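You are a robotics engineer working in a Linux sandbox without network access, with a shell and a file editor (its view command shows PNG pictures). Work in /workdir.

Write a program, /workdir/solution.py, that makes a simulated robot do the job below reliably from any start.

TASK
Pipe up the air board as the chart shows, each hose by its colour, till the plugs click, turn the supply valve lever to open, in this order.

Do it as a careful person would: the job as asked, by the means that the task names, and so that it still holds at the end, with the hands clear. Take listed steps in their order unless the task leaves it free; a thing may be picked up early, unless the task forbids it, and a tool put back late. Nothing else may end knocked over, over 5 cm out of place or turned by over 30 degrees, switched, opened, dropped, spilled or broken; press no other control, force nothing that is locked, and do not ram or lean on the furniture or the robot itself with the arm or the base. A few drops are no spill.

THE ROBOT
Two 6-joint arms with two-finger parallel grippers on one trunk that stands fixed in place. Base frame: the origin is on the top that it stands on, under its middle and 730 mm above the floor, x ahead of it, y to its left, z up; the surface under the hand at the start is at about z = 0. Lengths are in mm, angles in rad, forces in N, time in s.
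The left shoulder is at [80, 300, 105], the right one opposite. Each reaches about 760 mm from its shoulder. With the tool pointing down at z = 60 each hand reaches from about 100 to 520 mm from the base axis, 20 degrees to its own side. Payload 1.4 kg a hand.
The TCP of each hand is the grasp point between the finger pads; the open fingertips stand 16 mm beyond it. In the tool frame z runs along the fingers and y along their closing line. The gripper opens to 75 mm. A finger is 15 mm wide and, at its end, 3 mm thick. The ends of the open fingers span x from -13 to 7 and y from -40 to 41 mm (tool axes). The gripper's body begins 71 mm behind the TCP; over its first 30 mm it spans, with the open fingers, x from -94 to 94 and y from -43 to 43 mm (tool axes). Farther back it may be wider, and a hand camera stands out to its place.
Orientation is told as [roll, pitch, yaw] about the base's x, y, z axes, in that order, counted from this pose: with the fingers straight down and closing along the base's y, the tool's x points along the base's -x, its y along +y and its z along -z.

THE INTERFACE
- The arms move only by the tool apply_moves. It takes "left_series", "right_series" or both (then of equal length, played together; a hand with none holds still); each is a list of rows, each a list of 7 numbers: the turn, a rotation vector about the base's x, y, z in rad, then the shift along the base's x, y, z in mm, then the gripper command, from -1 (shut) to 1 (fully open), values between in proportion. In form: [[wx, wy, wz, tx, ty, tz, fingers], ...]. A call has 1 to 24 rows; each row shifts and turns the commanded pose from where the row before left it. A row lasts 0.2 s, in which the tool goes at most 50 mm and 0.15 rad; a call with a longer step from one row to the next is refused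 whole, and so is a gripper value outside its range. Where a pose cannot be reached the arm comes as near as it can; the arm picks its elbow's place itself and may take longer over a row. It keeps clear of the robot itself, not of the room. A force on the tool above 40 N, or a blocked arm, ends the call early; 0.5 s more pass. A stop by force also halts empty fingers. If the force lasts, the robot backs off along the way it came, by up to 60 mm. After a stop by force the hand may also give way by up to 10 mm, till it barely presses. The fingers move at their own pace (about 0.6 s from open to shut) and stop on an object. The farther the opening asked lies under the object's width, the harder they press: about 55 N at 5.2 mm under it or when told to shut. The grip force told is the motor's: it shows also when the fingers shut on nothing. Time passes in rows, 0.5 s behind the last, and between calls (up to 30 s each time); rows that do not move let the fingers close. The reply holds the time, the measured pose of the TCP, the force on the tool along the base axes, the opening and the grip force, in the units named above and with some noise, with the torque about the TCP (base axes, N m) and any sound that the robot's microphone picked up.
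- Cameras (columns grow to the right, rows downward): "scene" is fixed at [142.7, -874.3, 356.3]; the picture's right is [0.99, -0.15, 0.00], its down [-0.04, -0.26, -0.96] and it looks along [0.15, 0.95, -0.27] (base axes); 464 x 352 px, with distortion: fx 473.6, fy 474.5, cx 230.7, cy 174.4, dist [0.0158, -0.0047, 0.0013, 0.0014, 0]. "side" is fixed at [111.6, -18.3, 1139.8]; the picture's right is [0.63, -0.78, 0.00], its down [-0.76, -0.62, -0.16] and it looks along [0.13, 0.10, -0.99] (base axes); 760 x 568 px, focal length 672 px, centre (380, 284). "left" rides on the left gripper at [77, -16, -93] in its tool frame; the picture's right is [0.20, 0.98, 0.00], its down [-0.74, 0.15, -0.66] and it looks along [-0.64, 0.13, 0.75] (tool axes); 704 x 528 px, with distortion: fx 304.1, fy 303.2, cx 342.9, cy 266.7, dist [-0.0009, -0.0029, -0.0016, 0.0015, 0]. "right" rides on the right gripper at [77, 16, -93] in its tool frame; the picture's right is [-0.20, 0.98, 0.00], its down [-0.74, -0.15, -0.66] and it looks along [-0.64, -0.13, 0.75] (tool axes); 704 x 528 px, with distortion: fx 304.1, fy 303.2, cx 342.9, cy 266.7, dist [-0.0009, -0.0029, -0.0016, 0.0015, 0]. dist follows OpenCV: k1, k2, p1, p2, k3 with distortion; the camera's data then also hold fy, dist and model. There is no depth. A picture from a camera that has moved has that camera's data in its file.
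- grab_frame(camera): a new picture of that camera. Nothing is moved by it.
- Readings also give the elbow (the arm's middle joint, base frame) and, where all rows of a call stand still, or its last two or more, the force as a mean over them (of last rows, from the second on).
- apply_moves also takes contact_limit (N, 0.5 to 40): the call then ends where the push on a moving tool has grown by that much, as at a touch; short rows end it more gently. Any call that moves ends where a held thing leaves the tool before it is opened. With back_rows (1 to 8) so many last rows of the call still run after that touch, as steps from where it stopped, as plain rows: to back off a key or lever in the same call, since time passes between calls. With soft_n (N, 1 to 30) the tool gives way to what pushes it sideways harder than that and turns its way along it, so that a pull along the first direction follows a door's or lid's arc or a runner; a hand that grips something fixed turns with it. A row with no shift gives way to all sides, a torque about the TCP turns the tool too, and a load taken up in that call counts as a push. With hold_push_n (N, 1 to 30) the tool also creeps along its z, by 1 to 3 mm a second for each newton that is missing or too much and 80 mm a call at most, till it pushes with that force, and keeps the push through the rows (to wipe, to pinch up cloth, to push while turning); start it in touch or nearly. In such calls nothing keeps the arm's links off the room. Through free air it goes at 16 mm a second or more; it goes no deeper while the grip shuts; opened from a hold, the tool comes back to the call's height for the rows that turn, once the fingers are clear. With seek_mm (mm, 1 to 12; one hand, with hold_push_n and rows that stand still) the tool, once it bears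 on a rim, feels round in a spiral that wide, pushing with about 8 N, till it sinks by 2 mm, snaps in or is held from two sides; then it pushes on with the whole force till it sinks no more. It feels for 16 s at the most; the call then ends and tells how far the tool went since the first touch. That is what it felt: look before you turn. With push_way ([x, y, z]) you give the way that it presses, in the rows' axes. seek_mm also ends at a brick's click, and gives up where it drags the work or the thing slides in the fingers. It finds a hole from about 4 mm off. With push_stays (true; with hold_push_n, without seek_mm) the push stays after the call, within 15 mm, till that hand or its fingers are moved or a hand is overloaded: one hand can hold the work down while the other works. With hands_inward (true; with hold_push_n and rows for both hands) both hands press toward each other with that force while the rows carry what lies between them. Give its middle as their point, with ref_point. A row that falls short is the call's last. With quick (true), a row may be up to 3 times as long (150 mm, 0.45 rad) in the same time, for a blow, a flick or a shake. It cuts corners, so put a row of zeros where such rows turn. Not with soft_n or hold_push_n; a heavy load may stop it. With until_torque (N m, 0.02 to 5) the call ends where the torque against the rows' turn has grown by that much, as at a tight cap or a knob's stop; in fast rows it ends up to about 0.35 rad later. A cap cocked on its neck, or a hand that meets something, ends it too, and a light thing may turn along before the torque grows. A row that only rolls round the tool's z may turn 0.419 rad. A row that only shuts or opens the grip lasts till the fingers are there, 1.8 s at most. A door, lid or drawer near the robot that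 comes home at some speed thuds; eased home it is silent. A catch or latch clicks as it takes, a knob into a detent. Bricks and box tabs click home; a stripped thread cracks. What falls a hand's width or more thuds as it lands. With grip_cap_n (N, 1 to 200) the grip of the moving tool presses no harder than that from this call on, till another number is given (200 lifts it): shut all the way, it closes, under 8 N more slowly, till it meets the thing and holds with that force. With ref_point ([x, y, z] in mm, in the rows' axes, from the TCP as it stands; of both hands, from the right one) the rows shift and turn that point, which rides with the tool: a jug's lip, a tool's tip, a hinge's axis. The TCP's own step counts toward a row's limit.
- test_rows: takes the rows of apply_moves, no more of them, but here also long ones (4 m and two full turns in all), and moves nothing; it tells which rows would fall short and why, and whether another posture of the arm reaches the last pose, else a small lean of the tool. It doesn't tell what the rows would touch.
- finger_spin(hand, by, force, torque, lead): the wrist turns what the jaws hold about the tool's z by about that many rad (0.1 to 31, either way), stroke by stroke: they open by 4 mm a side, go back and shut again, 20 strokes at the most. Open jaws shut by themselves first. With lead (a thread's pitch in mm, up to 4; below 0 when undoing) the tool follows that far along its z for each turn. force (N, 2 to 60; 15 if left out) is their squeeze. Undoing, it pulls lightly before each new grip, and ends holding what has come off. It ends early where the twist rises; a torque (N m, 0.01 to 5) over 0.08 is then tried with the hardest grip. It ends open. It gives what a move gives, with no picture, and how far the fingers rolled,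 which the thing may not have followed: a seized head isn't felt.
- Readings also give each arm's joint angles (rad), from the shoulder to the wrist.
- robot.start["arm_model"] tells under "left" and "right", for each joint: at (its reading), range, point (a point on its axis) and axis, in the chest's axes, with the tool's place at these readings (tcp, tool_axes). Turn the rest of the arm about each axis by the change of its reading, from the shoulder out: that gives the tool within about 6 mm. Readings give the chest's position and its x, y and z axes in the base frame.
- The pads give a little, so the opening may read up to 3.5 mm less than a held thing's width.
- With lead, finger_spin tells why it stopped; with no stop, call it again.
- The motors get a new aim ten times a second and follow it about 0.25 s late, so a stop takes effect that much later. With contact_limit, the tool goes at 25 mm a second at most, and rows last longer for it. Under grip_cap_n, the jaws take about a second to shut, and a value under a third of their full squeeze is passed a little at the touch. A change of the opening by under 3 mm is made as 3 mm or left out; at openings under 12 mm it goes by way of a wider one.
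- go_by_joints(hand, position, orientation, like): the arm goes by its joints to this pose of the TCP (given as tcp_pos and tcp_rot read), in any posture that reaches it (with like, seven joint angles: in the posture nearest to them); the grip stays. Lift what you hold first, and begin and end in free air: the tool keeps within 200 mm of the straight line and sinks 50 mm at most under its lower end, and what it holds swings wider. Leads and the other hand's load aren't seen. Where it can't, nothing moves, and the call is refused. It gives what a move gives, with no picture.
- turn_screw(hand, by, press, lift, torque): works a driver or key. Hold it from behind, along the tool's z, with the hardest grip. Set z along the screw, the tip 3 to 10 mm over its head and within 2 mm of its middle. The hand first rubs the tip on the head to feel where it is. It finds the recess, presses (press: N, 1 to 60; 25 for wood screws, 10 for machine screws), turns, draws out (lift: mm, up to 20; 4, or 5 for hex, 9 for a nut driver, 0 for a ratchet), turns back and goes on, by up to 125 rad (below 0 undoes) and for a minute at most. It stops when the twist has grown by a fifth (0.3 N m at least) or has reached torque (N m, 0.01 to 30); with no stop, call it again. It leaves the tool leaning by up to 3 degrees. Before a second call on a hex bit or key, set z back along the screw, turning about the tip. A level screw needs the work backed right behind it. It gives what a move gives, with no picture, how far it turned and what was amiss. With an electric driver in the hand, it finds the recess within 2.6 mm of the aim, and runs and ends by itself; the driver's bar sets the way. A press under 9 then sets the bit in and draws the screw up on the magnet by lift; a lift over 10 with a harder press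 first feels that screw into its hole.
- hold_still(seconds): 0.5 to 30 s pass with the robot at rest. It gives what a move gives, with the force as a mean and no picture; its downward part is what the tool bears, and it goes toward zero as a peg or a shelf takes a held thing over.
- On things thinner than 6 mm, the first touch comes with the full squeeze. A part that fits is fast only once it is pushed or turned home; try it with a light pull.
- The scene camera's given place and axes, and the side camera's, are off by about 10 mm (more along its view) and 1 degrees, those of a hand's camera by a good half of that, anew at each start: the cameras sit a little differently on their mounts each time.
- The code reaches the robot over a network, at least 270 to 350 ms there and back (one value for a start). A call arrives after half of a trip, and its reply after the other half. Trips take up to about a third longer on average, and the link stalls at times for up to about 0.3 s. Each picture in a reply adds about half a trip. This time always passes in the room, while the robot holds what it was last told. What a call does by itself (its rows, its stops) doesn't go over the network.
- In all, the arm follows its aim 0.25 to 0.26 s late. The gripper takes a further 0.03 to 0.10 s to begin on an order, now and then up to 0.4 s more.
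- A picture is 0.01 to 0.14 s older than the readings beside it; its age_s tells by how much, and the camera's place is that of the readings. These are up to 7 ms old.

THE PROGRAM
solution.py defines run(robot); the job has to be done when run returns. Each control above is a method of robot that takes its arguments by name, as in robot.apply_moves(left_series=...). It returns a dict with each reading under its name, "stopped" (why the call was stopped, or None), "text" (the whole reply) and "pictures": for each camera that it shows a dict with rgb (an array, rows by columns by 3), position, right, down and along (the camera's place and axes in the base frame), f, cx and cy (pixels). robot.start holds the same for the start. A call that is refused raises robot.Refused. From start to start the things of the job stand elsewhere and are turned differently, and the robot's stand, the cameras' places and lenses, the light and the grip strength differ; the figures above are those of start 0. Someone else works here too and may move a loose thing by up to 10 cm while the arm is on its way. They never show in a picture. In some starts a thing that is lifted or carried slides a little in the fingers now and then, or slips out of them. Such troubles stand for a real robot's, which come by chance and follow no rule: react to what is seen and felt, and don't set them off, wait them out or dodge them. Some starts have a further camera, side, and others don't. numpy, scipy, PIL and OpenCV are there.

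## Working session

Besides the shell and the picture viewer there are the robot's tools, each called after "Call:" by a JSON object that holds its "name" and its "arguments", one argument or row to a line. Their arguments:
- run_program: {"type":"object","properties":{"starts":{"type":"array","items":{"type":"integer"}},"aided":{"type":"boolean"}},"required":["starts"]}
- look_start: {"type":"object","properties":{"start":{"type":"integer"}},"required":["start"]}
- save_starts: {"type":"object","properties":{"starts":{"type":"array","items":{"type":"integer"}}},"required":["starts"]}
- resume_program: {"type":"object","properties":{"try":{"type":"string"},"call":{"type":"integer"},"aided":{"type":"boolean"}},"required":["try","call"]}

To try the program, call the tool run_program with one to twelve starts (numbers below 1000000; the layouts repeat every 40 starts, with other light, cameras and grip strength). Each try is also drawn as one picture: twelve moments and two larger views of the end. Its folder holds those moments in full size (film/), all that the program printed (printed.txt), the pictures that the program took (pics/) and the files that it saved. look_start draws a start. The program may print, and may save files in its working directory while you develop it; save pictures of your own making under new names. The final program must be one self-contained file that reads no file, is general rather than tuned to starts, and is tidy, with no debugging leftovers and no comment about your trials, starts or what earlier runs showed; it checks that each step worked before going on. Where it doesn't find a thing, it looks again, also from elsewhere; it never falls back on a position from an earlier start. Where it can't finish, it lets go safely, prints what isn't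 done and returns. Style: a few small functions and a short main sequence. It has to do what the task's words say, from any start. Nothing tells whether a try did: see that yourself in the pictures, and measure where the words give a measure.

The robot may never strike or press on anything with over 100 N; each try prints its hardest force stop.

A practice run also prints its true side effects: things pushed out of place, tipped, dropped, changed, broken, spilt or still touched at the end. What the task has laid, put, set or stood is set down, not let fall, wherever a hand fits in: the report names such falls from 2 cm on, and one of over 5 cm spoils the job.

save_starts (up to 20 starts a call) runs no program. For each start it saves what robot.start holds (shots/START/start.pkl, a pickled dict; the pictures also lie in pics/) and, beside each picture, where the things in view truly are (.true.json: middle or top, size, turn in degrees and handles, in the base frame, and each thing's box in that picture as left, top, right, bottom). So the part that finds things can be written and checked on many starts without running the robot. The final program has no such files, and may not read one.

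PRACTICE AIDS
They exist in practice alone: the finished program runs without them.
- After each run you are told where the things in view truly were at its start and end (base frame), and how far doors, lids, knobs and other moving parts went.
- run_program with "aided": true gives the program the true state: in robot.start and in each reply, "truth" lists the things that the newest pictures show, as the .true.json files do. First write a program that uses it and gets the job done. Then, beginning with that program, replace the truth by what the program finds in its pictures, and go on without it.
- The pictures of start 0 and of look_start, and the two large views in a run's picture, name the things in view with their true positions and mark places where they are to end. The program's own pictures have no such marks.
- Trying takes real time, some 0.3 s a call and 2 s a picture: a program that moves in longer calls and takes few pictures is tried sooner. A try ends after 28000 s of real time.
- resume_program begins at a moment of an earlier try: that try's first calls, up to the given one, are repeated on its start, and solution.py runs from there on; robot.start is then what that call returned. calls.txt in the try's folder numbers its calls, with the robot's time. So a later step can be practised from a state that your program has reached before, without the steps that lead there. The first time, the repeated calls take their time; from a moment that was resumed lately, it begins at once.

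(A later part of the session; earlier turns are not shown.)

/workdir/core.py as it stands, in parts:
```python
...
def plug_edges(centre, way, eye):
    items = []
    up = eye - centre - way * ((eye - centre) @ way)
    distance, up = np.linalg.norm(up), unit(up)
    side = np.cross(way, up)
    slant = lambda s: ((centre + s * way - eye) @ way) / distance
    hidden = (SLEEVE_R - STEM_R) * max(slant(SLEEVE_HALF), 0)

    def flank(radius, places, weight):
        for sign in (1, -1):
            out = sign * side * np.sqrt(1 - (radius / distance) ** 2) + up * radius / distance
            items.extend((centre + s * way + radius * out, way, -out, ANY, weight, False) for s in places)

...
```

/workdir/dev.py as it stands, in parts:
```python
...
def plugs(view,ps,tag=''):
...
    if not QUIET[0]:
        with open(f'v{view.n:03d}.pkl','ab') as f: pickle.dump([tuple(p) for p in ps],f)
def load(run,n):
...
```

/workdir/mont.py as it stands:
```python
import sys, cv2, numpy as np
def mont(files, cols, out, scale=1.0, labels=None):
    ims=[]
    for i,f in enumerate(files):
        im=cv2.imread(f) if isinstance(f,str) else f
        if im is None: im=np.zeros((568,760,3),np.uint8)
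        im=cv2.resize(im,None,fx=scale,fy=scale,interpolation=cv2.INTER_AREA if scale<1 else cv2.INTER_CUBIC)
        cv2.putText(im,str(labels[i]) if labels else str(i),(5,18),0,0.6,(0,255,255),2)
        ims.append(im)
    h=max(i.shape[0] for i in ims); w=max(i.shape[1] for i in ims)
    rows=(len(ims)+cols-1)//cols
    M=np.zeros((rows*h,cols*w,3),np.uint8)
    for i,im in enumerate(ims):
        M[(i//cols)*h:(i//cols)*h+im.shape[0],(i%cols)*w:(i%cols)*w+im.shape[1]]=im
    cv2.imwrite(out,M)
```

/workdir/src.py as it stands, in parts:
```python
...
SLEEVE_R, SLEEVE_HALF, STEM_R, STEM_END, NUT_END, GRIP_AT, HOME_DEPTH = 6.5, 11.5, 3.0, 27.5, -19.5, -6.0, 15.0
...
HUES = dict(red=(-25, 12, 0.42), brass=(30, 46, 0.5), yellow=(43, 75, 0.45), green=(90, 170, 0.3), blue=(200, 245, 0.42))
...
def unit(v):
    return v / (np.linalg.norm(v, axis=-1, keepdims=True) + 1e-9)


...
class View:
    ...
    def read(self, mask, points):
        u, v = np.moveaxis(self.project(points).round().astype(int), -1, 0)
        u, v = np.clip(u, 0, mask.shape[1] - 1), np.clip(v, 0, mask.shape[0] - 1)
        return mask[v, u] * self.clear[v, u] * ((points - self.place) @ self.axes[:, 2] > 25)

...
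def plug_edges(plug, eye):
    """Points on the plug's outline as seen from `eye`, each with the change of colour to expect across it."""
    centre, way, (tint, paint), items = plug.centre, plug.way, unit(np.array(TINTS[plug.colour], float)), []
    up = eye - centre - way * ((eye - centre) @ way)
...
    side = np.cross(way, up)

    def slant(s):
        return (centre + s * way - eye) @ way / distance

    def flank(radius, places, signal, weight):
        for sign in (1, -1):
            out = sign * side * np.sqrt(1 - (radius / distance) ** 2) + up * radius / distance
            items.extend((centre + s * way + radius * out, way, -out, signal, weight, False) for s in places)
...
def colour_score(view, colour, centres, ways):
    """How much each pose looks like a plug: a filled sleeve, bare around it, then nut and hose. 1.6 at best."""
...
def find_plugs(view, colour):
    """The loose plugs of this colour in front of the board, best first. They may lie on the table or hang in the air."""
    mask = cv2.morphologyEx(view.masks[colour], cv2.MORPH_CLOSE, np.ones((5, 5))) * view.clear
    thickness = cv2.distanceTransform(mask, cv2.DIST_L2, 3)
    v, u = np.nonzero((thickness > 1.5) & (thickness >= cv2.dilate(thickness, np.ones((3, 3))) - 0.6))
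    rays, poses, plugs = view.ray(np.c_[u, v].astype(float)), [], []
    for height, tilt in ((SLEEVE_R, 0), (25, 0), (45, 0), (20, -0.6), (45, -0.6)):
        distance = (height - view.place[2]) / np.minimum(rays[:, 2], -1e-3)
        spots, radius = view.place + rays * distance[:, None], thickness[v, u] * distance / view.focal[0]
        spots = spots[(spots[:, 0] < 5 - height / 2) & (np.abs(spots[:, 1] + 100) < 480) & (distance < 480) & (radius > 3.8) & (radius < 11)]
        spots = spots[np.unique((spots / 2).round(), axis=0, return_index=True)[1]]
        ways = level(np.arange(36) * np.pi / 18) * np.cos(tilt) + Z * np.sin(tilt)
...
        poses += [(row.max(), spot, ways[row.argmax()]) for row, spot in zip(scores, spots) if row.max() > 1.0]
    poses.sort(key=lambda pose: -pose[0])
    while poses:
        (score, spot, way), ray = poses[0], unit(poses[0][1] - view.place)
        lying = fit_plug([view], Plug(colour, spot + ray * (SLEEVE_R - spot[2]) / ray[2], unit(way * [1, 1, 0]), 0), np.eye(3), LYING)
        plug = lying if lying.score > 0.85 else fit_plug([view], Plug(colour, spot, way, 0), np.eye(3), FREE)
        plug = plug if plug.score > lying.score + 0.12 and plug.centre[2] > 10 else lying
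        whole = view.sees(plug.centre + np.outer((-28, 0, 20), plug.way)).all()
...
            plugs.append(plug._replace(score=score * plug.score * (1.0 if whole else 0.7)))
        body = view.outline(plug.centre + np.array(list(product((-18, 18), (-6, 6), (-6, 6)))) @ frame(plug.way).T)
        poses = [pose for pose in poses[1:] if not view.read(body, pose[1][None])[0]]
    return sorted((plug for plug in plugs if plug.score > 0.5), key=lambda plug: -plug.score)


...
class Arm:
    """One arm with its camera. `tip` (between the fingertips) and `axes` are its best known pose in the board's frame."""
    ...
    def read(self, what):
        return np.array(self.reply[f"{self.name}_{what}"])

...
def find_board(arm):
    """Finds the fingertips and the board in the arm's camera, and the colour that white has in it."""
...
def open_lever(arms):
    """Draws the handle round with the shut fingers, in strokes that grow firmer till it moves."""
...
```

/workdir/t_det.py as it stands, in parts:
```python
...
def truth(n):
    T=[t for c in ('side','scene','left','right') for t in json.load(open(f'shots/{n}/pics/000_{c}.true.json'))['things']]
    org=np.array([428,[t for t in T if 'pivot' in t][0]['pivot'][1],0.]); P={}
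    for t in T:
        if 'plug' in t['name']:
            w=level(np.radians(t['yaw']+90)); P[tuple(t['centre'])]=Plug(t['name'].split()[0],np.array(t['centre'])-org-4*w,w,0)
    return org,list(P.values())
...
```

```bash
cd /workdir && sed -n 720,1023p src.py
```

```text
def line_up(arm, mouth):
    """Brings the stem's end just before the mouth, in line with it."""
    for step in range(9):
        if not holds(arm):
            return False
        plug = see_held(arm, rough=step == 0)
        gap, off = mouth[0] - stem_end(plug)[0], np.linalg.norm((mouth - stem_end(plug))[1:])
        if gap < -4 or (gap < 5 and off < 0.9 + step / 12 and np.linalg.norm(plug.way - X) < 0.04):
            return True
        arm.move(*hand_pose(before_port(plug, mouth, np.clip(min(gap / 2.5, 3 * off), 2.5, 12)), arm.held), pace=15)
    return holds(arm)


def feed(arm, port):
    """Feeds the stem into the port's bore with a light push."""
    for nudge in (0 * Z, 0 * Z, 1.5 * Z, -1.5 * Z, 1.5 * Y, -1.5 * Y):
        if not line_up(arm, PORTS[port] + nudge):
            return False
        arm.clicked = False
        arm.move(arm.tip + 8 * X, pace=3)
        arm.press(X, 10)
        arm.plugged.add(port)
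        if stem_end(see_held(arm))[0] > 4:
            return True
        arm.plugged.discard(port)
        arm.move(arm.tip - 14 * X, pace=5)
    return False


def regrip(arm, port):
    """Takes a fresh, straight hold on the plug that sticks in this port."""
    arm.set_opening(NARROW - 6)
    arm.held = None
    for _ in range(4):
        plug = plug_in_port(arm.look(), port)
        if plug is None:
            return False
        plug = plug._replace(way=X)
        tip, axes = hand_pose(plug, hold_for(plug, -0.3))
        if np.linalg.norm(tip - arm.tip) < 1.5 and np.linalg.norm(turn_of(axes @ arm.axes.T)) < 0.05:
            break
        arm.move(tip, axes, pace=8)
    arm.set_opening(0.0)
    arm.held = plug._replace(centre=(plug.centre - arm.tip) @ arm.axes * [1, 0, 1], way=unit(X @ arm.axes * [1, 0, 1]))
    dev.note('regrip', port, arm.held.centre)  #dbg
    return holds(arm)


def press_home(arm, port):
    """Presses the plug in, ever more firmly, till it clicks."""
    for force in (26, 31, 34, 36):
        if not arm.clicked:
            arm.press(X, force)
        depth = stem_end(see_held(arm))[0]
        dev.say('  pressed', force, depth, arm.clicked)  #dbg
        if arm.clicked and depth > HOME_DEPTH - 3:
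            return True
        arm.clicked = False
        if not holds(arm) or (depth < 4 and not feed(arm, port)) or (force > 26 and not regrip(arm, port)):
            return False
    return False


# ---- Choosing what to do ----

def survey(arms, wanted, rows):
    """Looks over the table. Returns the likeliest loose plugs, no more of each colour than wanted, and the views."""
    views, sighted, plugs = [], [], []
    for arm in sorted(arms, key=lambda arm: arm.side * (arm.tip[1] + arm.offsets[7])):
        for lookout in sorted(sum(LOOKOUTS[:rows], ()), key=lambda lookout: lookout[1]):
            arm.go_to_lookout(*lookout)
            views.append(arm.look(rough=True))
            found = [plug for colour in wanted for plug in find_plugs(views[-1], colour)]
            dev.plugs(views[-1], found, 'seen')  #dbg
            sighted += [(plug, views[-1]) for plug in found]
        if rows > 1:
            arm.go_to_lookout()
    for plug, view in sorted(sighted, key=lambda pair: -pair[0].score):
        same = [other.centre - plug.centre for other in plugs if other.colour == plug.colour]
        ray = unit(plug.centre - view.place)
        if len(same) < wanted[plug.colour] and all(np.linalg.norm(apart - ray * np.clip(apart @ ray, -30, 30)) > 11 for apart in same):
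            plugs.append(plug)
    return plugs, views


def clutter(views, plugs, lengths, widths):
    """The share of these places around each plug's pose in which all views of them show a hose or plug."""
    places = np.array(list(product(lengths, widths, (0,))))
    points = np.array([plug.centre + places @ frame(plug.way).T for plug in plugs])
    seen = np.sum([view.sees(points) for view in views], axis=0)
    taken = np.sum([view.read(view.masks["any"], points) for view in views], axis=0)
    return np.where(seen > 0, taken == seen, 0.2).mean(1)


def in_arch(point, colour, margin):
    """Whether the point lies under the arch that this hose makes once both its ends are in."""
    a, b = (PORTS[port][1] for port in CHART[colour])
    depth = (HOSE_LENGTH - 0.57 * abs(a - b)) / 2
    return (max(-32 - point[0], 0) / (depth + margin)) ** 2.5 + abs((point[1] - (a + b) / 2) / (abs(a - b) / 2 + margin)) ** 2.5 < 1


def trapped(plug, port, colour, margin):
    """Whether the plug would have to leave this hose's arch for its port, which would hook the two hoses together."""
    return plug.colour != colour and plug.centre[2] < 20 and in_arch(plug.centre, colour, margin) and not in_arch(PORTS[port], colour, 0)


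def pair_up(plugs, plugged):
    """Gives each loose plug a port, so that no hose crosses itself."""
    pairs = []
    for colour, ports in CHART.items():
        ends = sorted((plug for plug in plugs if plug.colour == colour), key=lambda plug: -plug.centre[1])
        pairs += zip(ends, [port for port in ports if port not in plugged])
    return pairs


def can_carry(arm, plug, goal, hold):
    return arm.reaches([hand_pose(plug, hold, 50), hand_pose(plug, hold), *carry_path(plug, goal, hold), hand_pose(goal, hold)])


def direct_grip(arms, plug, port):
    """An arm and a hold that take the plug all the way into the port. The fingers must lean back to clear the port."""
    arms = sorted(arms, key=lambda arm: -arm.side * (plug.centre[1] + PORTS[port][1] + 2 * arm.offsets[7]))
    grips = ((arm, hold_for(plug, pitch)) for pitch in (-0.3, -0.42, -0.22) for arm in arms)
    return next(((arm, hold) for arm, hold in grips if can_carry(arm, plug, before_port(plug, PORTS[port], -20), hold)), None)


def plan_relay(arms, views, plug, port, arches, at):
    """An arm, a hold and a free place outside these arches to lay the plug, from where it can be taken into the port."""
    spots = [plug._replace(centre=np.array([x, y, SLEEVE_R]), way=X) for x in range(-230, -59, 15) for y in range(-530, 341, 15)]
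    anchors = [PORTS[other] for other in CHART[plug.colour] if other in arms[0].plugged]
    spots = [spot for spot in spots if not any(trapped(spot, port, colour, 35) for colour in arches)
             and all(np.linalg.norm(spot.centre - anchor) < HOSE_LENGTH - 50 for anchor in anchors)]
    costs = (900 * clutter(views, spots, range(-25, 31, 5), range(-24, 25, 3)) + 200 * clutter(views, spots, range(-110, -29, 8), range(-40, 41, 5))
             + [np.linalg.norm(spot.centre - plug.centre) / 5 + abs(spot.centre[1] - PORTS[port][1]) / 20
                + 15 * sum(trapped(spot, port, colour, 20) for colour in CHART) for spot in spots])
    grips = [(arm, hold_for(plug, pitch, at, back)) for back in (False, True) for pitch in (-0.3, -0.1, 0.1, 0.3, -0.5, -0.8) for arm in arms]
    grips = [(arm, hold) for arm, hold in grips if arm.reaches([hand_pose(plug, hold, 50), hand_pose(plug, hold)])][:8]
    usual = hold_for(plug, -0.3)
    takers = [arm for arm in arms if arm.suits(*hand_pose(before_port(plug, PORTS[port], -20), usual))]
    spots = [spots[index] for index in np.argsort(costs)[:400]]
    for yaw, spot in product((0.0, 0.8, -0.8, 1.4, -1.4), spots):
        spot = spot._replace(way=level(yaw))
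        if any(arm.suits(*hand_pose(spot, usual)) for arm in takers) and any(arm.suits(*hand_pose(spot, hold)) for arm, hold in grips):
            grip = direct_grip(takers, spot, port) and next((grip for grip in grips if can_carry(grip[0], plug, spot, grip[1])), None)
            if grip:
                return *grip, spot
    return None


def choose_colour(pairs, plugged):
    """The hose to do next: one that is begun, else one whose arch traps the fewest plugs."""
    def cost(colour):
        ends = [plug for plug, _ in pairs if plug.colour == colour]
        begun = any(port in plugged for port in CHART[colour])
        unsure = 2 - begun - sum(plug.score > 0.8 for plug in ends)
        return sum(trapped(plug, port, colour, 20) for plug, port in pairs) + ORDER[colour] - 20 * begun + 3 * unsure

    return min({plug.colour for plug, _ in pairs}, key=cost, default=None)


def plan_step(arms, views, pairs, colour, misses, clear_first):
    """The next move for this hose as (plug, port, arm, hold, spot); with a spot, the plug is only laid down there."""
    def tries(plug):
        return sum(np.linalg.norm(plug.centre - place) < 25 for place in misses)

    def cost(pair):
        plug, port = pair
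        middle = np.mean([PORTS[other][1] for other in CHART[colour]])
        leads = (PORTS[port][1] - middle) * (middle - np.mean([end.centre[1] for end, _ in own])) > 0
        crowd = clutter(views, [plug], range(-14, 9, 2), (-17, -14, -11, 11, 14, 17))[0]
        return 4 * crowd - 0.5 * leads + tries(plug) + 2 * (plug.score < 0.8) + 3 * any(trapped(*pair, other, 0) for other in closed)

    closed = [other for other, ports in CHART.items() if set(ports) <= arms[0].plugged]
    own = [pair for pair in pairs if pair[0].colour == colour]
    in_the_way = [pair for pair in pairs if clear_first and trapped(*pair, colour, 15) and pair[0].score > 0.8 and tries(pair[0]) < 3]
    for plug, port in [] if in_the_way else sorted(own, key=cost):
        grip = tries(plug) % 4 < 2 and direct_grip(arms, plug, port)
        if grip:
            return plug, port, *grip, None
    for plug, port in sorted(in_the_way, key=lambda pair: -pair[0].centre[0]) + sorted(own, key=cost):
        relay = plan_relay(arms, views, plug, port, closed + [colour], (GRIP_AT, GRIP_AT, 20.0, -15.5)[tries(plug) % 4])
        if relay:
            return plug, port, *relay
    return None


# ---- The job ----

def take_step(plug, port, arm, hold, spot):
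    """Picks the plug up and lays it on the spot or plugs it in. Returns whether that worked."""
    done = pick(arm, plug, hold) and carry(arm, spot or before_port(plug, PORTS[port], 40))
    done = done and (spot is not None or (feed(arm, port) and press_home(arm, port)))
    if port in arm.plugged or not holds(arm):
        let_go(arm)
    else:
        set_down(arm, spot or plug._replace(centre=np.r_[-90, arm.tip[1], SLEEVE_R], way=X))
    return done


def check_port(arms, port, clicked):
    """Looks at the port from close by and presses its plug home if need be. Returns whether it is home."""
    seated = before_port(Plug(None, None, X, 0), PORTS[port], -HOME_DEPTH)
    arm = next(arm for arm in sorted(arms, key=lambda arm: -arm.side * (PORTS[port][1] + arm.offsets[7])))
    for other in arms:
        if other is not arm and other.side * (other.tip[1] + other.offsets[7]) < 300:
            other.go_to_lookout()
    for aside in (0, 25, -25):
        tip, axes = hand_pose(seated, hold_for(seated, -0.3), 50)
        arm.travel(tip + aside * Y - 15 * X, axes)
        plug = plug_in_port(arm.look(rough=True), port)
        dev.note('check', port, plug and stem_end(plug), plug and plug.score)  #dbg
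        if plug:
            break
    else:
        arm.plugged.discard(port)
        return False
    if clicked and stem_end(plug)[0] > HOME_DEPTH - 2.5:
        return True
    arm.clicked = False
    home = regrip(arm, port) and (press_home(arm, port) or holds(arm) and stem_end(see_held(arm))[0] > HOME_DEPTH - 1.2)
    let_go(arm)
    return home


def pipe_up(arms, plugged):
    misses, rows, colour, cleared = [], 1, None, 0
    for _ in range(45):
        wanted = {colour: len(set(ports) - plugged) for colour, ports in CHART.items() if set(ports) - plugged}
        if not wanted:
            if all([check_port(arms, port, True) for port in PORTS]):
                return
            continue
        plugs, views = survey(arms, wanted, rows)
        pairs = pair_up(plugs, plugged)
        dev.jobs(pairs)  #dbg
        if not any(plug.colour == colour and plug.score > 0.8 for plug in plugs):
            if colour in wanted and rows < 3:
                rows += 1
                continue
            colour, cleared = choose_colour(pairs, plugged), 0
        step = colour and plan_step(arms, views, pairs, colour, misses, cleared < 6)
        done = step and take_step(*step)
        dev.step(colour, step, done)  #dbg
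        if step and not done:
            misses.append(step[0].centre)
            if step[1] in plugged:
                check_port(arms, step[1], False)
        cleared += bool(step and step[0].colour != colour)
        rows, colour = (1, colour) if step else (min(rows + 1, 3), None)
        if len(misses) > 5 or _ > 27:  #dbg
            break  #dbg
    raise GiveUp("not all hoses could be plugged in")


def open_lever(arms):
    """Draws the handle round with the shut fingers, in strokes that grow firmer till it moves."""
    def pose(arm, angle, gap, height):
        reach = LEVER_PIVOT + arm.offsets[6:] - [60, 300 * arm.side, 0]
        return LEVER_PIVOT + np.array([9 + gap, -66, height]) @ turn(angle * Z), tool_axes(pitch=-0.4, yaw=heading(reach))

    for arm in arms:
        arm.go_to_lookout()
    arms = sorted(arms, key=lambda arm: -arm.side * (arm.offsets[7] - 50))
    arm = next((arm for arm in arms if arm.reaches([pose(arm, 0, 12, 115), pose(arm, 0, 12, 73), pose(arm, 1.6, 0, 73)])), None)
    if not arm:
        raise GiveUp("the lever is out of reach")
    arm.opening = 0.0
    arm.travel(*pose(arm, 0, -60, 125))
    angle, force = lever_angle(arm.look(rough=True)), 4.0
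    dev.note('LEVER', arm.name, angle)  #dbg
    arm.move(*pose(arm, angle, 10, 110), pace=15)
    arm.look()
    arm.move(*pose(arm, angle, 10, 74), pace=10)
    arm.look()
    for _ in range(30):
        arm.move(*pose(arm, angle, -2, 74), pace=6)
        arm.press(-X @ turn((angle + 0.1) * Z), force)
        before, angle = angle, lever_angle(arm.look())
        dev.say('  lever', force, angle and np.degrees(angle))  #dbg
        angle = before if angle is None else angle
        if angle > 1.5 and angle - before < 0.02:
            break
        force = min(force + 3 * (angle - before < 0.1), 34)
    arm.move(*pose(arm, angle, 8, 76), pace=10)
    arm.move(*pose(arm, angle, 8, 125), pace=15)
    arm.opening = NARROW
    arm.go_to_lookout()
    dev.note('LEVER', arm.name, np.degrees(angle), force)  #dbg
    if angle < 1.5:
        raise GiveUp("the lever didn't go all the way")


def run(robot):
    plugged = set()
    arms = [Arm(robot, name, plugged) for name in ("left", "right")]
    try:
        for arm in arms:
            find_board(arm)
        pipe_up(arms, plugged)
        open_lever(arms)
        print("All hoses are plugged in and the supply valve is open.")
    except GiveUp as reason:
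        print(f"Not done: {reason}. Ports left open: {sorted(set(PORTS) - plugged)}; the supply valve isn't open.")
```

```bash
cd /workdir && cat dev.py build.py tr.py sv.py t_find.py; ls
```

```text
import cv2, pickle, sys, numpy as np
from scipy.spatial.transform import Rotation
np.set_printoptions(precision=1,suppress=True,linewidth=250,floatmode='fixed')
N=[0]; LOG=[]; OUT=[None]; S=[None]; QUIET=[False]
def say(*a):
    if QUIET[0]: return
    if OUT[0] is None: OUT[0]=open('trace.txt','w')
    print(*[f'{x:.2f}' if isinstance(x,(float,np.floating)) else x for x in a],file=OUT[0],flush=True)
def rpy(axes): return np.degrees(Rotation.from_matrix(axes@np.diag([-1.,1,-1])).as_euler('xyz'))
def sent(a,steps):
    r=a.reply; extra=[l[:130] for l in r['text'].split('\n') if not l.startswith(('left_','right_','time','chest','left joints','right joints','stops so far'))]
    say('    mv',a.name[0],'t',r['time'],len(steps),'tip',a.tip,'rpy',rpy(a.axes),'F',a.read('contact_force'),'w',float(a.read('width')),*extra)
def log(a,view,answer={}):
    N[0]+=1; view.n=N[0]; T=answer.get('truth') or []; view.truth=T['things'] if isinstance(T,dict) else T
    if ORG[0] is None:
        for t in view.truth:
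            if 'pivot' in t: ORG[0]=np.array([428,t['pivot'][1],0.])
ORG=[None]
def true_of(view,p):
    T=[t for t in getattr(view,'truth',[]) if t['name']==p.colour+' hose plug']
    if not T or ORG[0] is None: return ''
    t=min(T,key=lambda t:np.linalg.norm(np.array(t['centre'])-ORG[0]-p.centre)); e=p.centre+4*p.way-(np.array(t['centre'])-ORG[0])
    dy=(np.degrees(np.arctan2(p.way[1],p.way[0]))-t.get('yaw',0)-90+180)%360-180
    extra={k:v for k,v in t.items() if k not in ('name','centre','yaw','box','size','top_z')}
    return f'ERR {e} {dy:.0f} {extra or ""}'
def jobs(pairs): say('  jobs',*[f'{port}{p.centre.round().astype(int)}{np.degrees(np.arctan2(p.way[1],p.way[0])):.0f}/{p.score:.1f}' for p,port in pairs])
def step(colour,s,done):
    if not s: return note('STEP',colour,'no plan')
    p,port,a,h,spot=s
    note('STEP',colour[0],port,p.centre.round().astype(int),'%.0f'%np.degrees(np.arctan2(p.way[1],p.way[0])),a.name[0],'p%.2f'%-np.arcsin(h.way[2]),'at%.0f'%-(h.centre@h.way),'back' if h.way[0]>0 else '','' if spot is None else f'-> {spot.centre[:2].astype(int)}','ok' if done else 'FAIL',f't={a.reply["time"]:.0f} v{N[0]}')
def looked(a,view):
    m=getattr(view,'miss',None)
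    say('    look',view.n,a.name[0],'placed' if view.placed else 'UNPLACED',np.round(view.score),*(('miss',np.degrees(m[:3]),m[3:]) if m is not None else ()),'tip',a.tip)
    if not QUIET[0]:
        cv2.imwrite(f'v{view.n:03d}.jpg',view.rgb[:,:,::-1],[cv2.IMWRITE_JPEG_QUALITY,96,cv2.IMWRITE_JPEG_SAMPLING_FACTOR,cv2.IMWRITE_JPEG_SAMPLING_FACTOR_444])
        pickle.dump(dict(axes=view.axes,place=view.place,focal=view.focal,centre=view.centre,clear=np.packbits(view.clear),white=a.white,plugged=set(a.plugged),tip=a.tip,tool=a.axes,placed=view.placed),open(f'v{view.n:03d}.pkl','wb'))
def plugs(view,ps,tag=''):
    for p in ps: say('   ',tag,view.n,p.colour,p.centre,'yaw %.0f tilt %.0f q %.2f'%(np.degrees(np.arctan2(p.way[1],p.way[0])),np.degrees(np.arcsin(p.way[2])),p.score),true_of(view,p))
    if not QUIET[0]:
        with open(f'v{view.n:03d}.pkl','ab') as f: pickle.dump([tuple(p) for p in ps],f)
def load(run,n):
    import src
    f=open(f'{run}/v{n:03d}.pkl','rb'); d=pickle.load(f); ps=[]
    while True:
        try: ps+=[src.Plug(*p) for p in pickle.load(f)]
        except EOFError: break
    v=src.View.__new__(src.View); v.rgb=cv2.imread(f'{run}/v{n:03d}.jpg')[:,:,::-1].copy(); v.image=cv2.GaussianBlur(v.rgb.astype(np.float32),(0,0),0.7)
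    v.__dict__.update(d); v.clear=np.unpackbits(d['clear']).reshape(v.rgb.shape[:2]); v.sort_colours(d['white']); v.plugs=ps; v.n=n
    return v
def draw(view,ps=(),board=True,plugged=()):
    import src
    im=cv2.resize(view.rgb[:,:,::-1],None,fx=2,fy=2,interpolation=cv2.INTER_CUBIC)
    cs,_=cv2.findContours(cv2.resize(view.clear,None,fx=2,fy=2),cv2.RETR_LIST,cv2.CHAIN_APPROX_SIMPLE); cv2.drawContours(im,cs,-1,(255,128,0),1)
    for E in ([src.board_edges(plugged)] if board else [])+[src.plug_edges(p,view.place) for p in ps]:
        d,_,f,s=view.find_edges(E,2)
        for p,a,b,e in zip(view.project(E.point)*2+.5,f,s,d):
            if b>0: cv2.circle(im,(int(p[0]*4),int(p[1]*4)),5,(0,255,0) if a>0 and abs(e)<1 else (255,0,255),-1,cv2.LINE_AA,2)
    for p in ps:
        a,b=(view.project(np.array([p.centre,p.centre+50*p.way]))*2).astype(int); cv2.arrowedLine(im,tuple(map(int,(a+b)//2+(b-a)//6)),tuple(map(int,b)),(255,255,0),1,cv2.LINE_AA); cv2.putText(im,'%s%.2f'%(p.colour[0],p.score),tuple(map(int,b)),0,.7,(255,255,0),2)
    return im

import time
T0=time.time()
def note(*a):
    def f(x):
        if hasattr(x,'centre'): return f'relay{x.centre[:2]}'
        return '' if x is None else f'{x:.1f}' if isinstance(x,float) else str(x)
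    s=' '.join(f(x) for x in a); say('NOTE',s,'real %.0f'%(time.time()-T0))
import sys,re
s=open('/workdir/src.py').read()
if sys.argv[1:]==['clean']:
    s=''.join(l for l in s.splitlines(True) if not l.rstrip().endswith('#dbg'))
else:
    s=s.replace('import dev  #dbg',"import sys; sys.path.insert(0,'/workdir'); import dev")
    if sys.argv[1:]: s+='\n'+open(sys.argv[1]).read()
open('/workdir/solution.py','w').write(s); compile(s,'solution.py','exec'); print(len(s.splitlines()),'lines')
import sys,re,glob
# usage: tr.py run from_view to_view
run=glob.glob('runs/%s_start%s'%(sys.argv[1].split('_')[0].zfill(3),(sys.argv[1]+'_*').split('_')[1]))[0]; a,b=int(sys.argv[2]),int(sys.argv[3]); n=0; out=[]
for l in open(run+'/trace.txt'):
    l=re.sub(r'\s+',' ',l).strip().replace('[ ','[')
    m=re.match(r'look (\d+)',l)
    if m: n=int(m[1])
    if not a<=n<=b or l.startswith(('seen','test')): continue
    l=l.replace("the arm was blocked; the commanded pose is now the measured","BLOCKED").replace('stopped in row','row').replace(' (right hand):','').replace(' (left hand):','')
    if m:
        mm=re.search(r'miss (\[.*?\]) (\[.*?\])',l)
        big=mm and max(abs(float(x)) for x in mm[2][1:-1].split())>2
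        out[-1:]=[(out[-1] if out else '')+f' |v{n}'+(' UNPL' if 'UNPL' in l else '')+(f' miss{mm[2]}' if big else '')]
    elif l.startswith(('held','over','down','near')) and re.match(r'\w+ \d+ ',l):
        out[-1]+=' '+(re.search(r'yaw.*',l)[0] if l.startswith('held') else l[:4]+' '+re.search(r'\[.*',l)[0])
    elif l.startswith('in hand'): out[-1]+=' '+re.sub(r'\] \[.*?\]',']',l,count=1).replace('in hand','h')
    else: out.append(re.sub(r' w (11.90|28.\d+)','',l).replace('mv ','').replace(' tip ',' ').replace(' rpy ',' '))
print('\n'.join(out))
import sys,glob,dev,cv2,numpy as np
from mont import mont
# usage: sv.py run cols scale crop ids...   crop: f full, t top, c centre, r raw centre, R raw full
run=glob.glob('runs/%s_start%s'%(sys.argv[1].split('_')[0].zfill(3),(sys.argv[1]+'_*').split('_')[1]))[0]; cols=int(sys.argv[2]); sc=float(sys.argv[3]); crop=sys.argv[4]; ims=[]
for i in sys.argv[5:]:
    v=dev.load(run,int(i)); im=dev.draw(v,v.plugs,plugged=v.plugged) if crop not in 'rR' else cv2.resize(v.rgb[:,:,::-1],None,fx=2,fy=2,interpolation=cv2.INTER_CUBIC)
    if crop in 'cr':
        u,w=(v.project(v.tip)*2).astype(int); im=im[max(w-190,0):w+170,u-130:u+130]
    elif crop=='t': im=im[:760]
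    ims.append(im)
mont(ims,cols,'v/a.png',sc,sys.argv[5:])
import dev,src,time,sys,numpy as np
from src import *
from mont import mont
dev.QUIET[0]=True; ims=[]
for n in map(int,sys.argv[2:]):
    v=dev.load(sys.argv[1],n); t=time.time(); F=[p for c in CHART for p in find_plugs(v,c)]; print(n,'%.2fs'%(time.time()-t),*[f'{p.colour[0]}{p.centre.round().astype(int)} t{np.degrees(np.arcsin(p.way[2])):.0f} q{p.score:.2f}' for p in F])
    im=dev.draw(v,F,False)
    for c in CHART:
        g=np.array([(x,y,30.) for x in range(-220,0,2) for y in range(-470,300,2) if in_arch((x,y),c,0) and not in_arch((x,y),c,-2)])
        for u in (v.project(g)*2).astype(int): cv2.circle(im,tuple(map(int,u)),1,(0,0,0),-1)
    ims.append(im[:760])
mont(ims,2,'v/a.png',0.62,sys.argv[2:])
V.pkl
V2.pkl
V3.pkl
__pycache__
ba0.py
ba1.py
ba2.py
ba3.py
ba4.py
ba5.py
build.py
chart.py
col.pkl
core.py
dev.py
fing.py
lay.py
m.py
mont.py
pics
runs
shots
solution.py
src.py
src_v1.py
start0
stats.py
sv.py
t_board.py
t_col.py
t_col2.py
t_det.py
t_e.py
t_find.py
t_hand.py
t_hand2.py
t_k.py
t_tip.py
tr.py
v
x_fric.py
zoom.py
```

```bash
cd /workdir && python - <<'EOF'
s=open('src.py').read()
s=s.replace("HOSE_LENGTH = 310.0","HOSE_LENGTH = 330.0")
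s=s.replace("    distance, up = np.linalg.norm(up), unit(up)\n","    distance, up = max(np.linalg.norm(up), 2 * SLEEVE_R), unit(up)\n")
s=s.replace("""        plugs.append(plug._replace(score=score * plug.score * (1.0 if whole else 0.7)))
""","""        seated = plug.centre[0] > -25 and plug.centre[2] > 30
        if plug.centre[0] < 8 and not seated and (plug is lying or abs(plug.way @ ray) < 0.8):
            plugs.append(plug._replace(score=score * plug.score * (1.0 if whole else 0.7)))
""")
s=s.replace("""        scores = colour_score(view, colour, spots[:, None], ways[None]) - 0.1 * (height > SLEEVE_R)
""","""        end_on = np.abs(unit(spots - view.place) @ ways.T) > (0.85 if tilt else 1.0)
        scores = colour_score(view, colour, spots[:, None], ways[None]) - 0.1 * (height > SLEEVE_R) - end_on
""")
open('src.py','w').write(s)
EOF
python t_find.py runs/015_start0 111 123 130 175 174 321
```

```text
111 0.31s b[ -98 -260   48] t5 q1.41 b[-211 -254    7] t0 q1.12 r[-138 -334    6] t0 q0.71 r[ -87 -286    7] t-1 q0.65 w[-45  37   6] t2 q1.39
123 0.16s b[ -90 -257   43] t8 q1.18
130 0.26s b[ -80 -261   29] t8 q0.98 r[ -88 -285    6] t-3 q1.19 w[-45  38   6] t2 q1.15
175 0.29s r[-141 -339    6] t-1 q1.34 w[-44  39   6] t1 q1.22
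174 0.28s w[-57 135   6] t1 q1.44 w[-45  35   6] t1 q1.38 y[-143  158    6] t-0 q1.54 y[-168   52    6] t-2 q1.53
321 0.16s y[-124  196   14] t1 q1.50 y[-144  208    7] t1 q1.19
```

View /workdir/v/a.png

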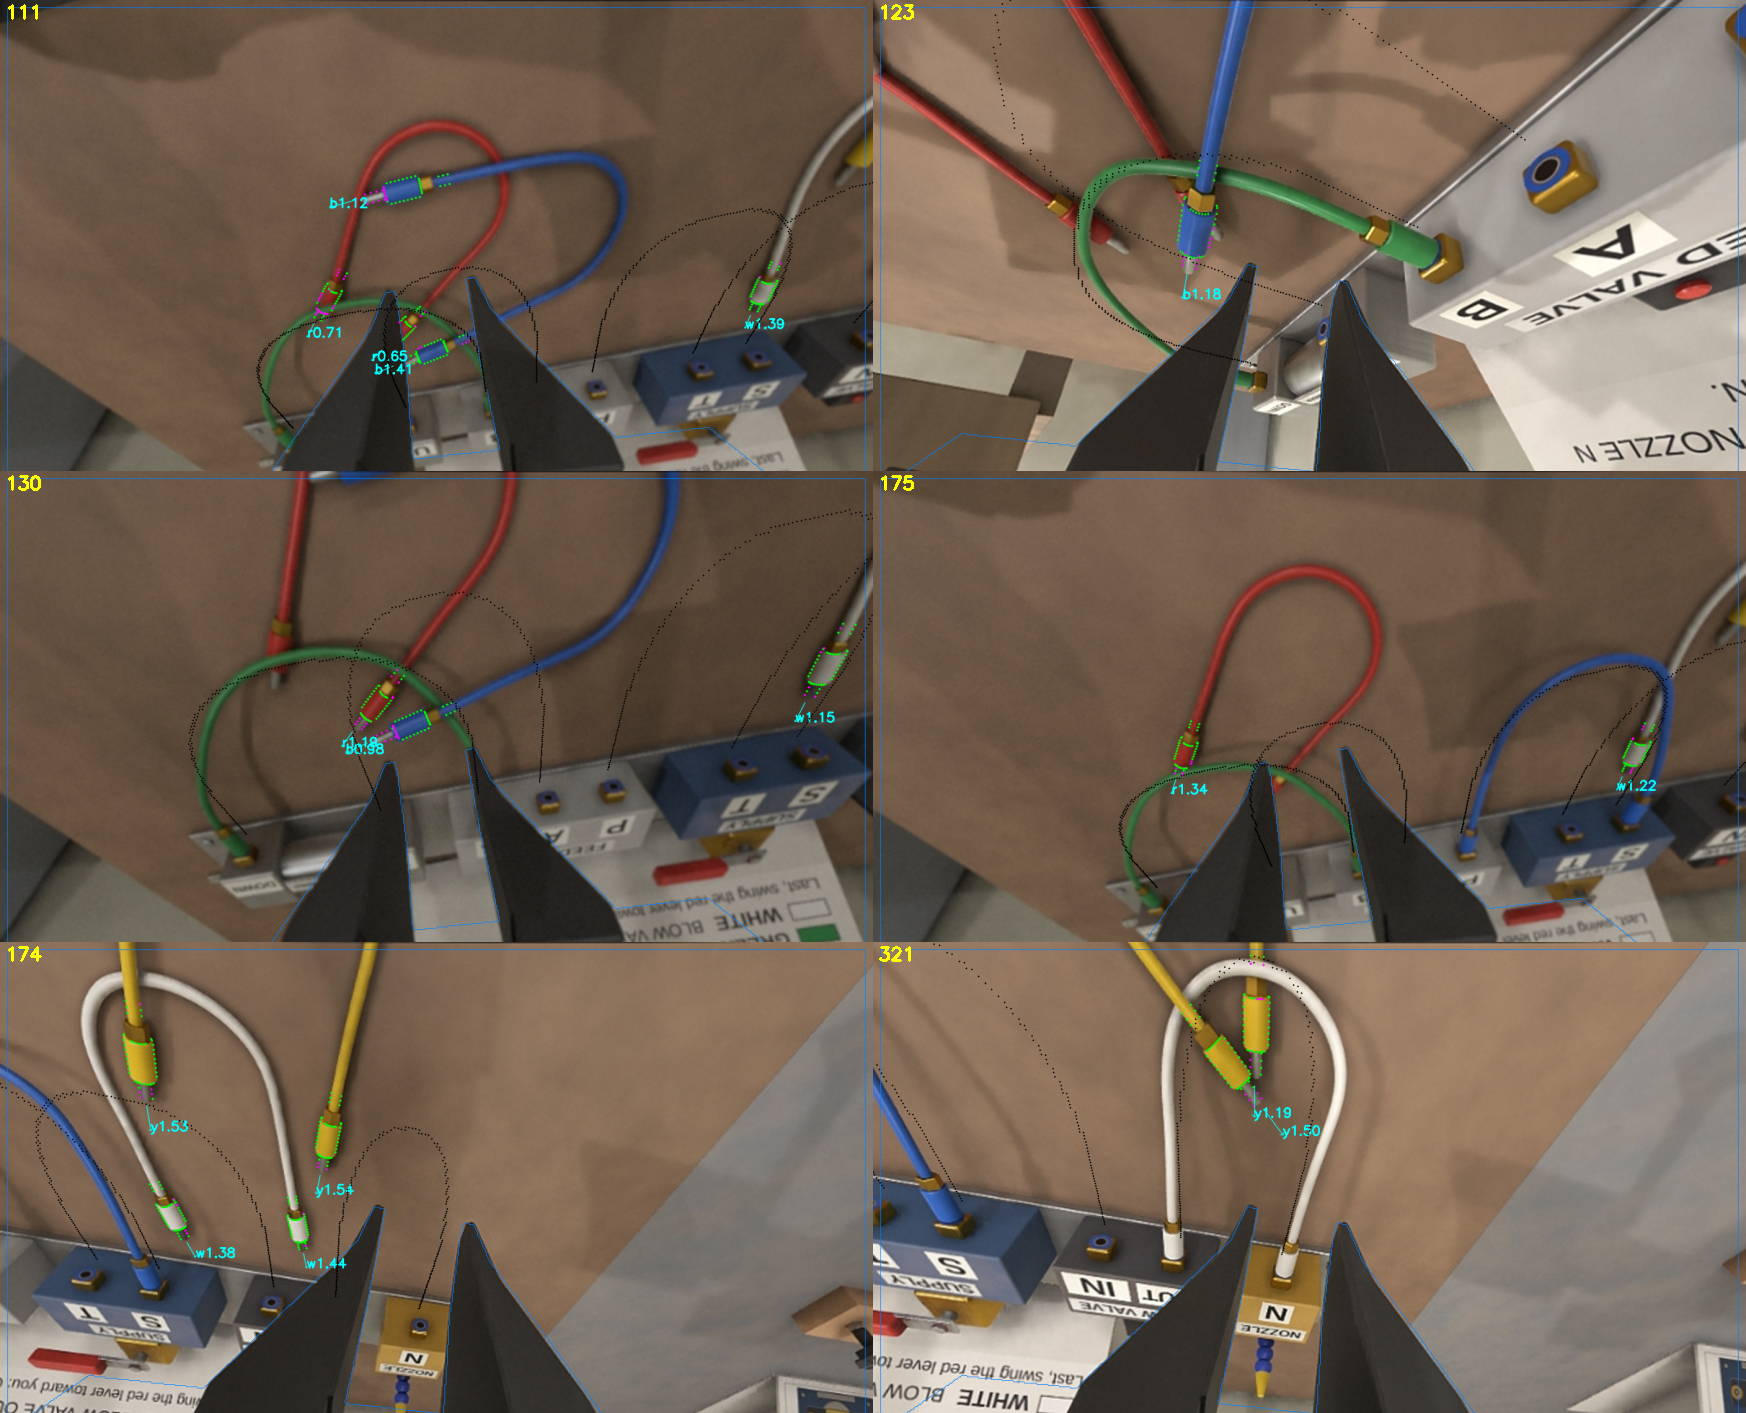

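```bash
cd /workdir && cat > x_lever.py <<'EOF'
def run(robot):
    plugged = set()
    arms = [Arm(robot, name, plugged) for name in ("left", "right")]
    for arm in arms:
        find_board(arm)
    open_lever(arms)
EOF
python build.py x_lever.py; python - <<'EOF'
import json,glob
from t_det import truth
for n in range(40):
    try:
        T=truth(n)
        print(n,[round(t['pivot'][1]) for t in T if 'pivot' in t][:1],end='; ')
    except Exception as e: print(n,e)
EOF
```

```text
1033 lines
0 []; 1 []; 2 []; 3 []; 4 []; 5 []; 6 []; 7 []; 8 []; 9 []; 10 []; 11 []; 12 []; 13 []; 14 []; 15 []; 16 []; 17 []; 18 []; 19 []; 20 []; 21 []; 22 []; 23 []; 24 []; 25 []; 26 []; 27 []; 28 []; 29 []; 30 []; 31 []; 32 []; 33 []; 34 []; 35 []; 36 []; 37 []; 38 []; 39 []; 
```

```bash
cd /workdir && python - <<'EOF'
import json,glob
for n in range(40):
    Y=None
    for f in glob.glob(f'shots/{n}/**/*.true.json',recursive=True):
        T=json.load(open(f)); T=T['things'] if isinstance(T,dict) else T
        for t in T:
            if 'pivot' in t: Y=round(t['pivot'][1])
    print(n,Y,end='; ')
EOF
```

```text
0 130; 1 130; 2 130; 3 130; 4 130; 5 130; 6 230; 7 80; 8 30; 9 130; 10 80; 11 130; 12 180; 13 130; 14 80; 15 130; 16 130; 17 130; 18 180; 19 130; 20 130; 21 130; 22 130; 23 130; 24 130; 25 130; 26 130; 27 130; 28 130; 29 130; 30 130; 31 30; 32 130; 33 130; 34 130; 35 180; 36 180; 37 30; 38 130; 39 130; 
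```

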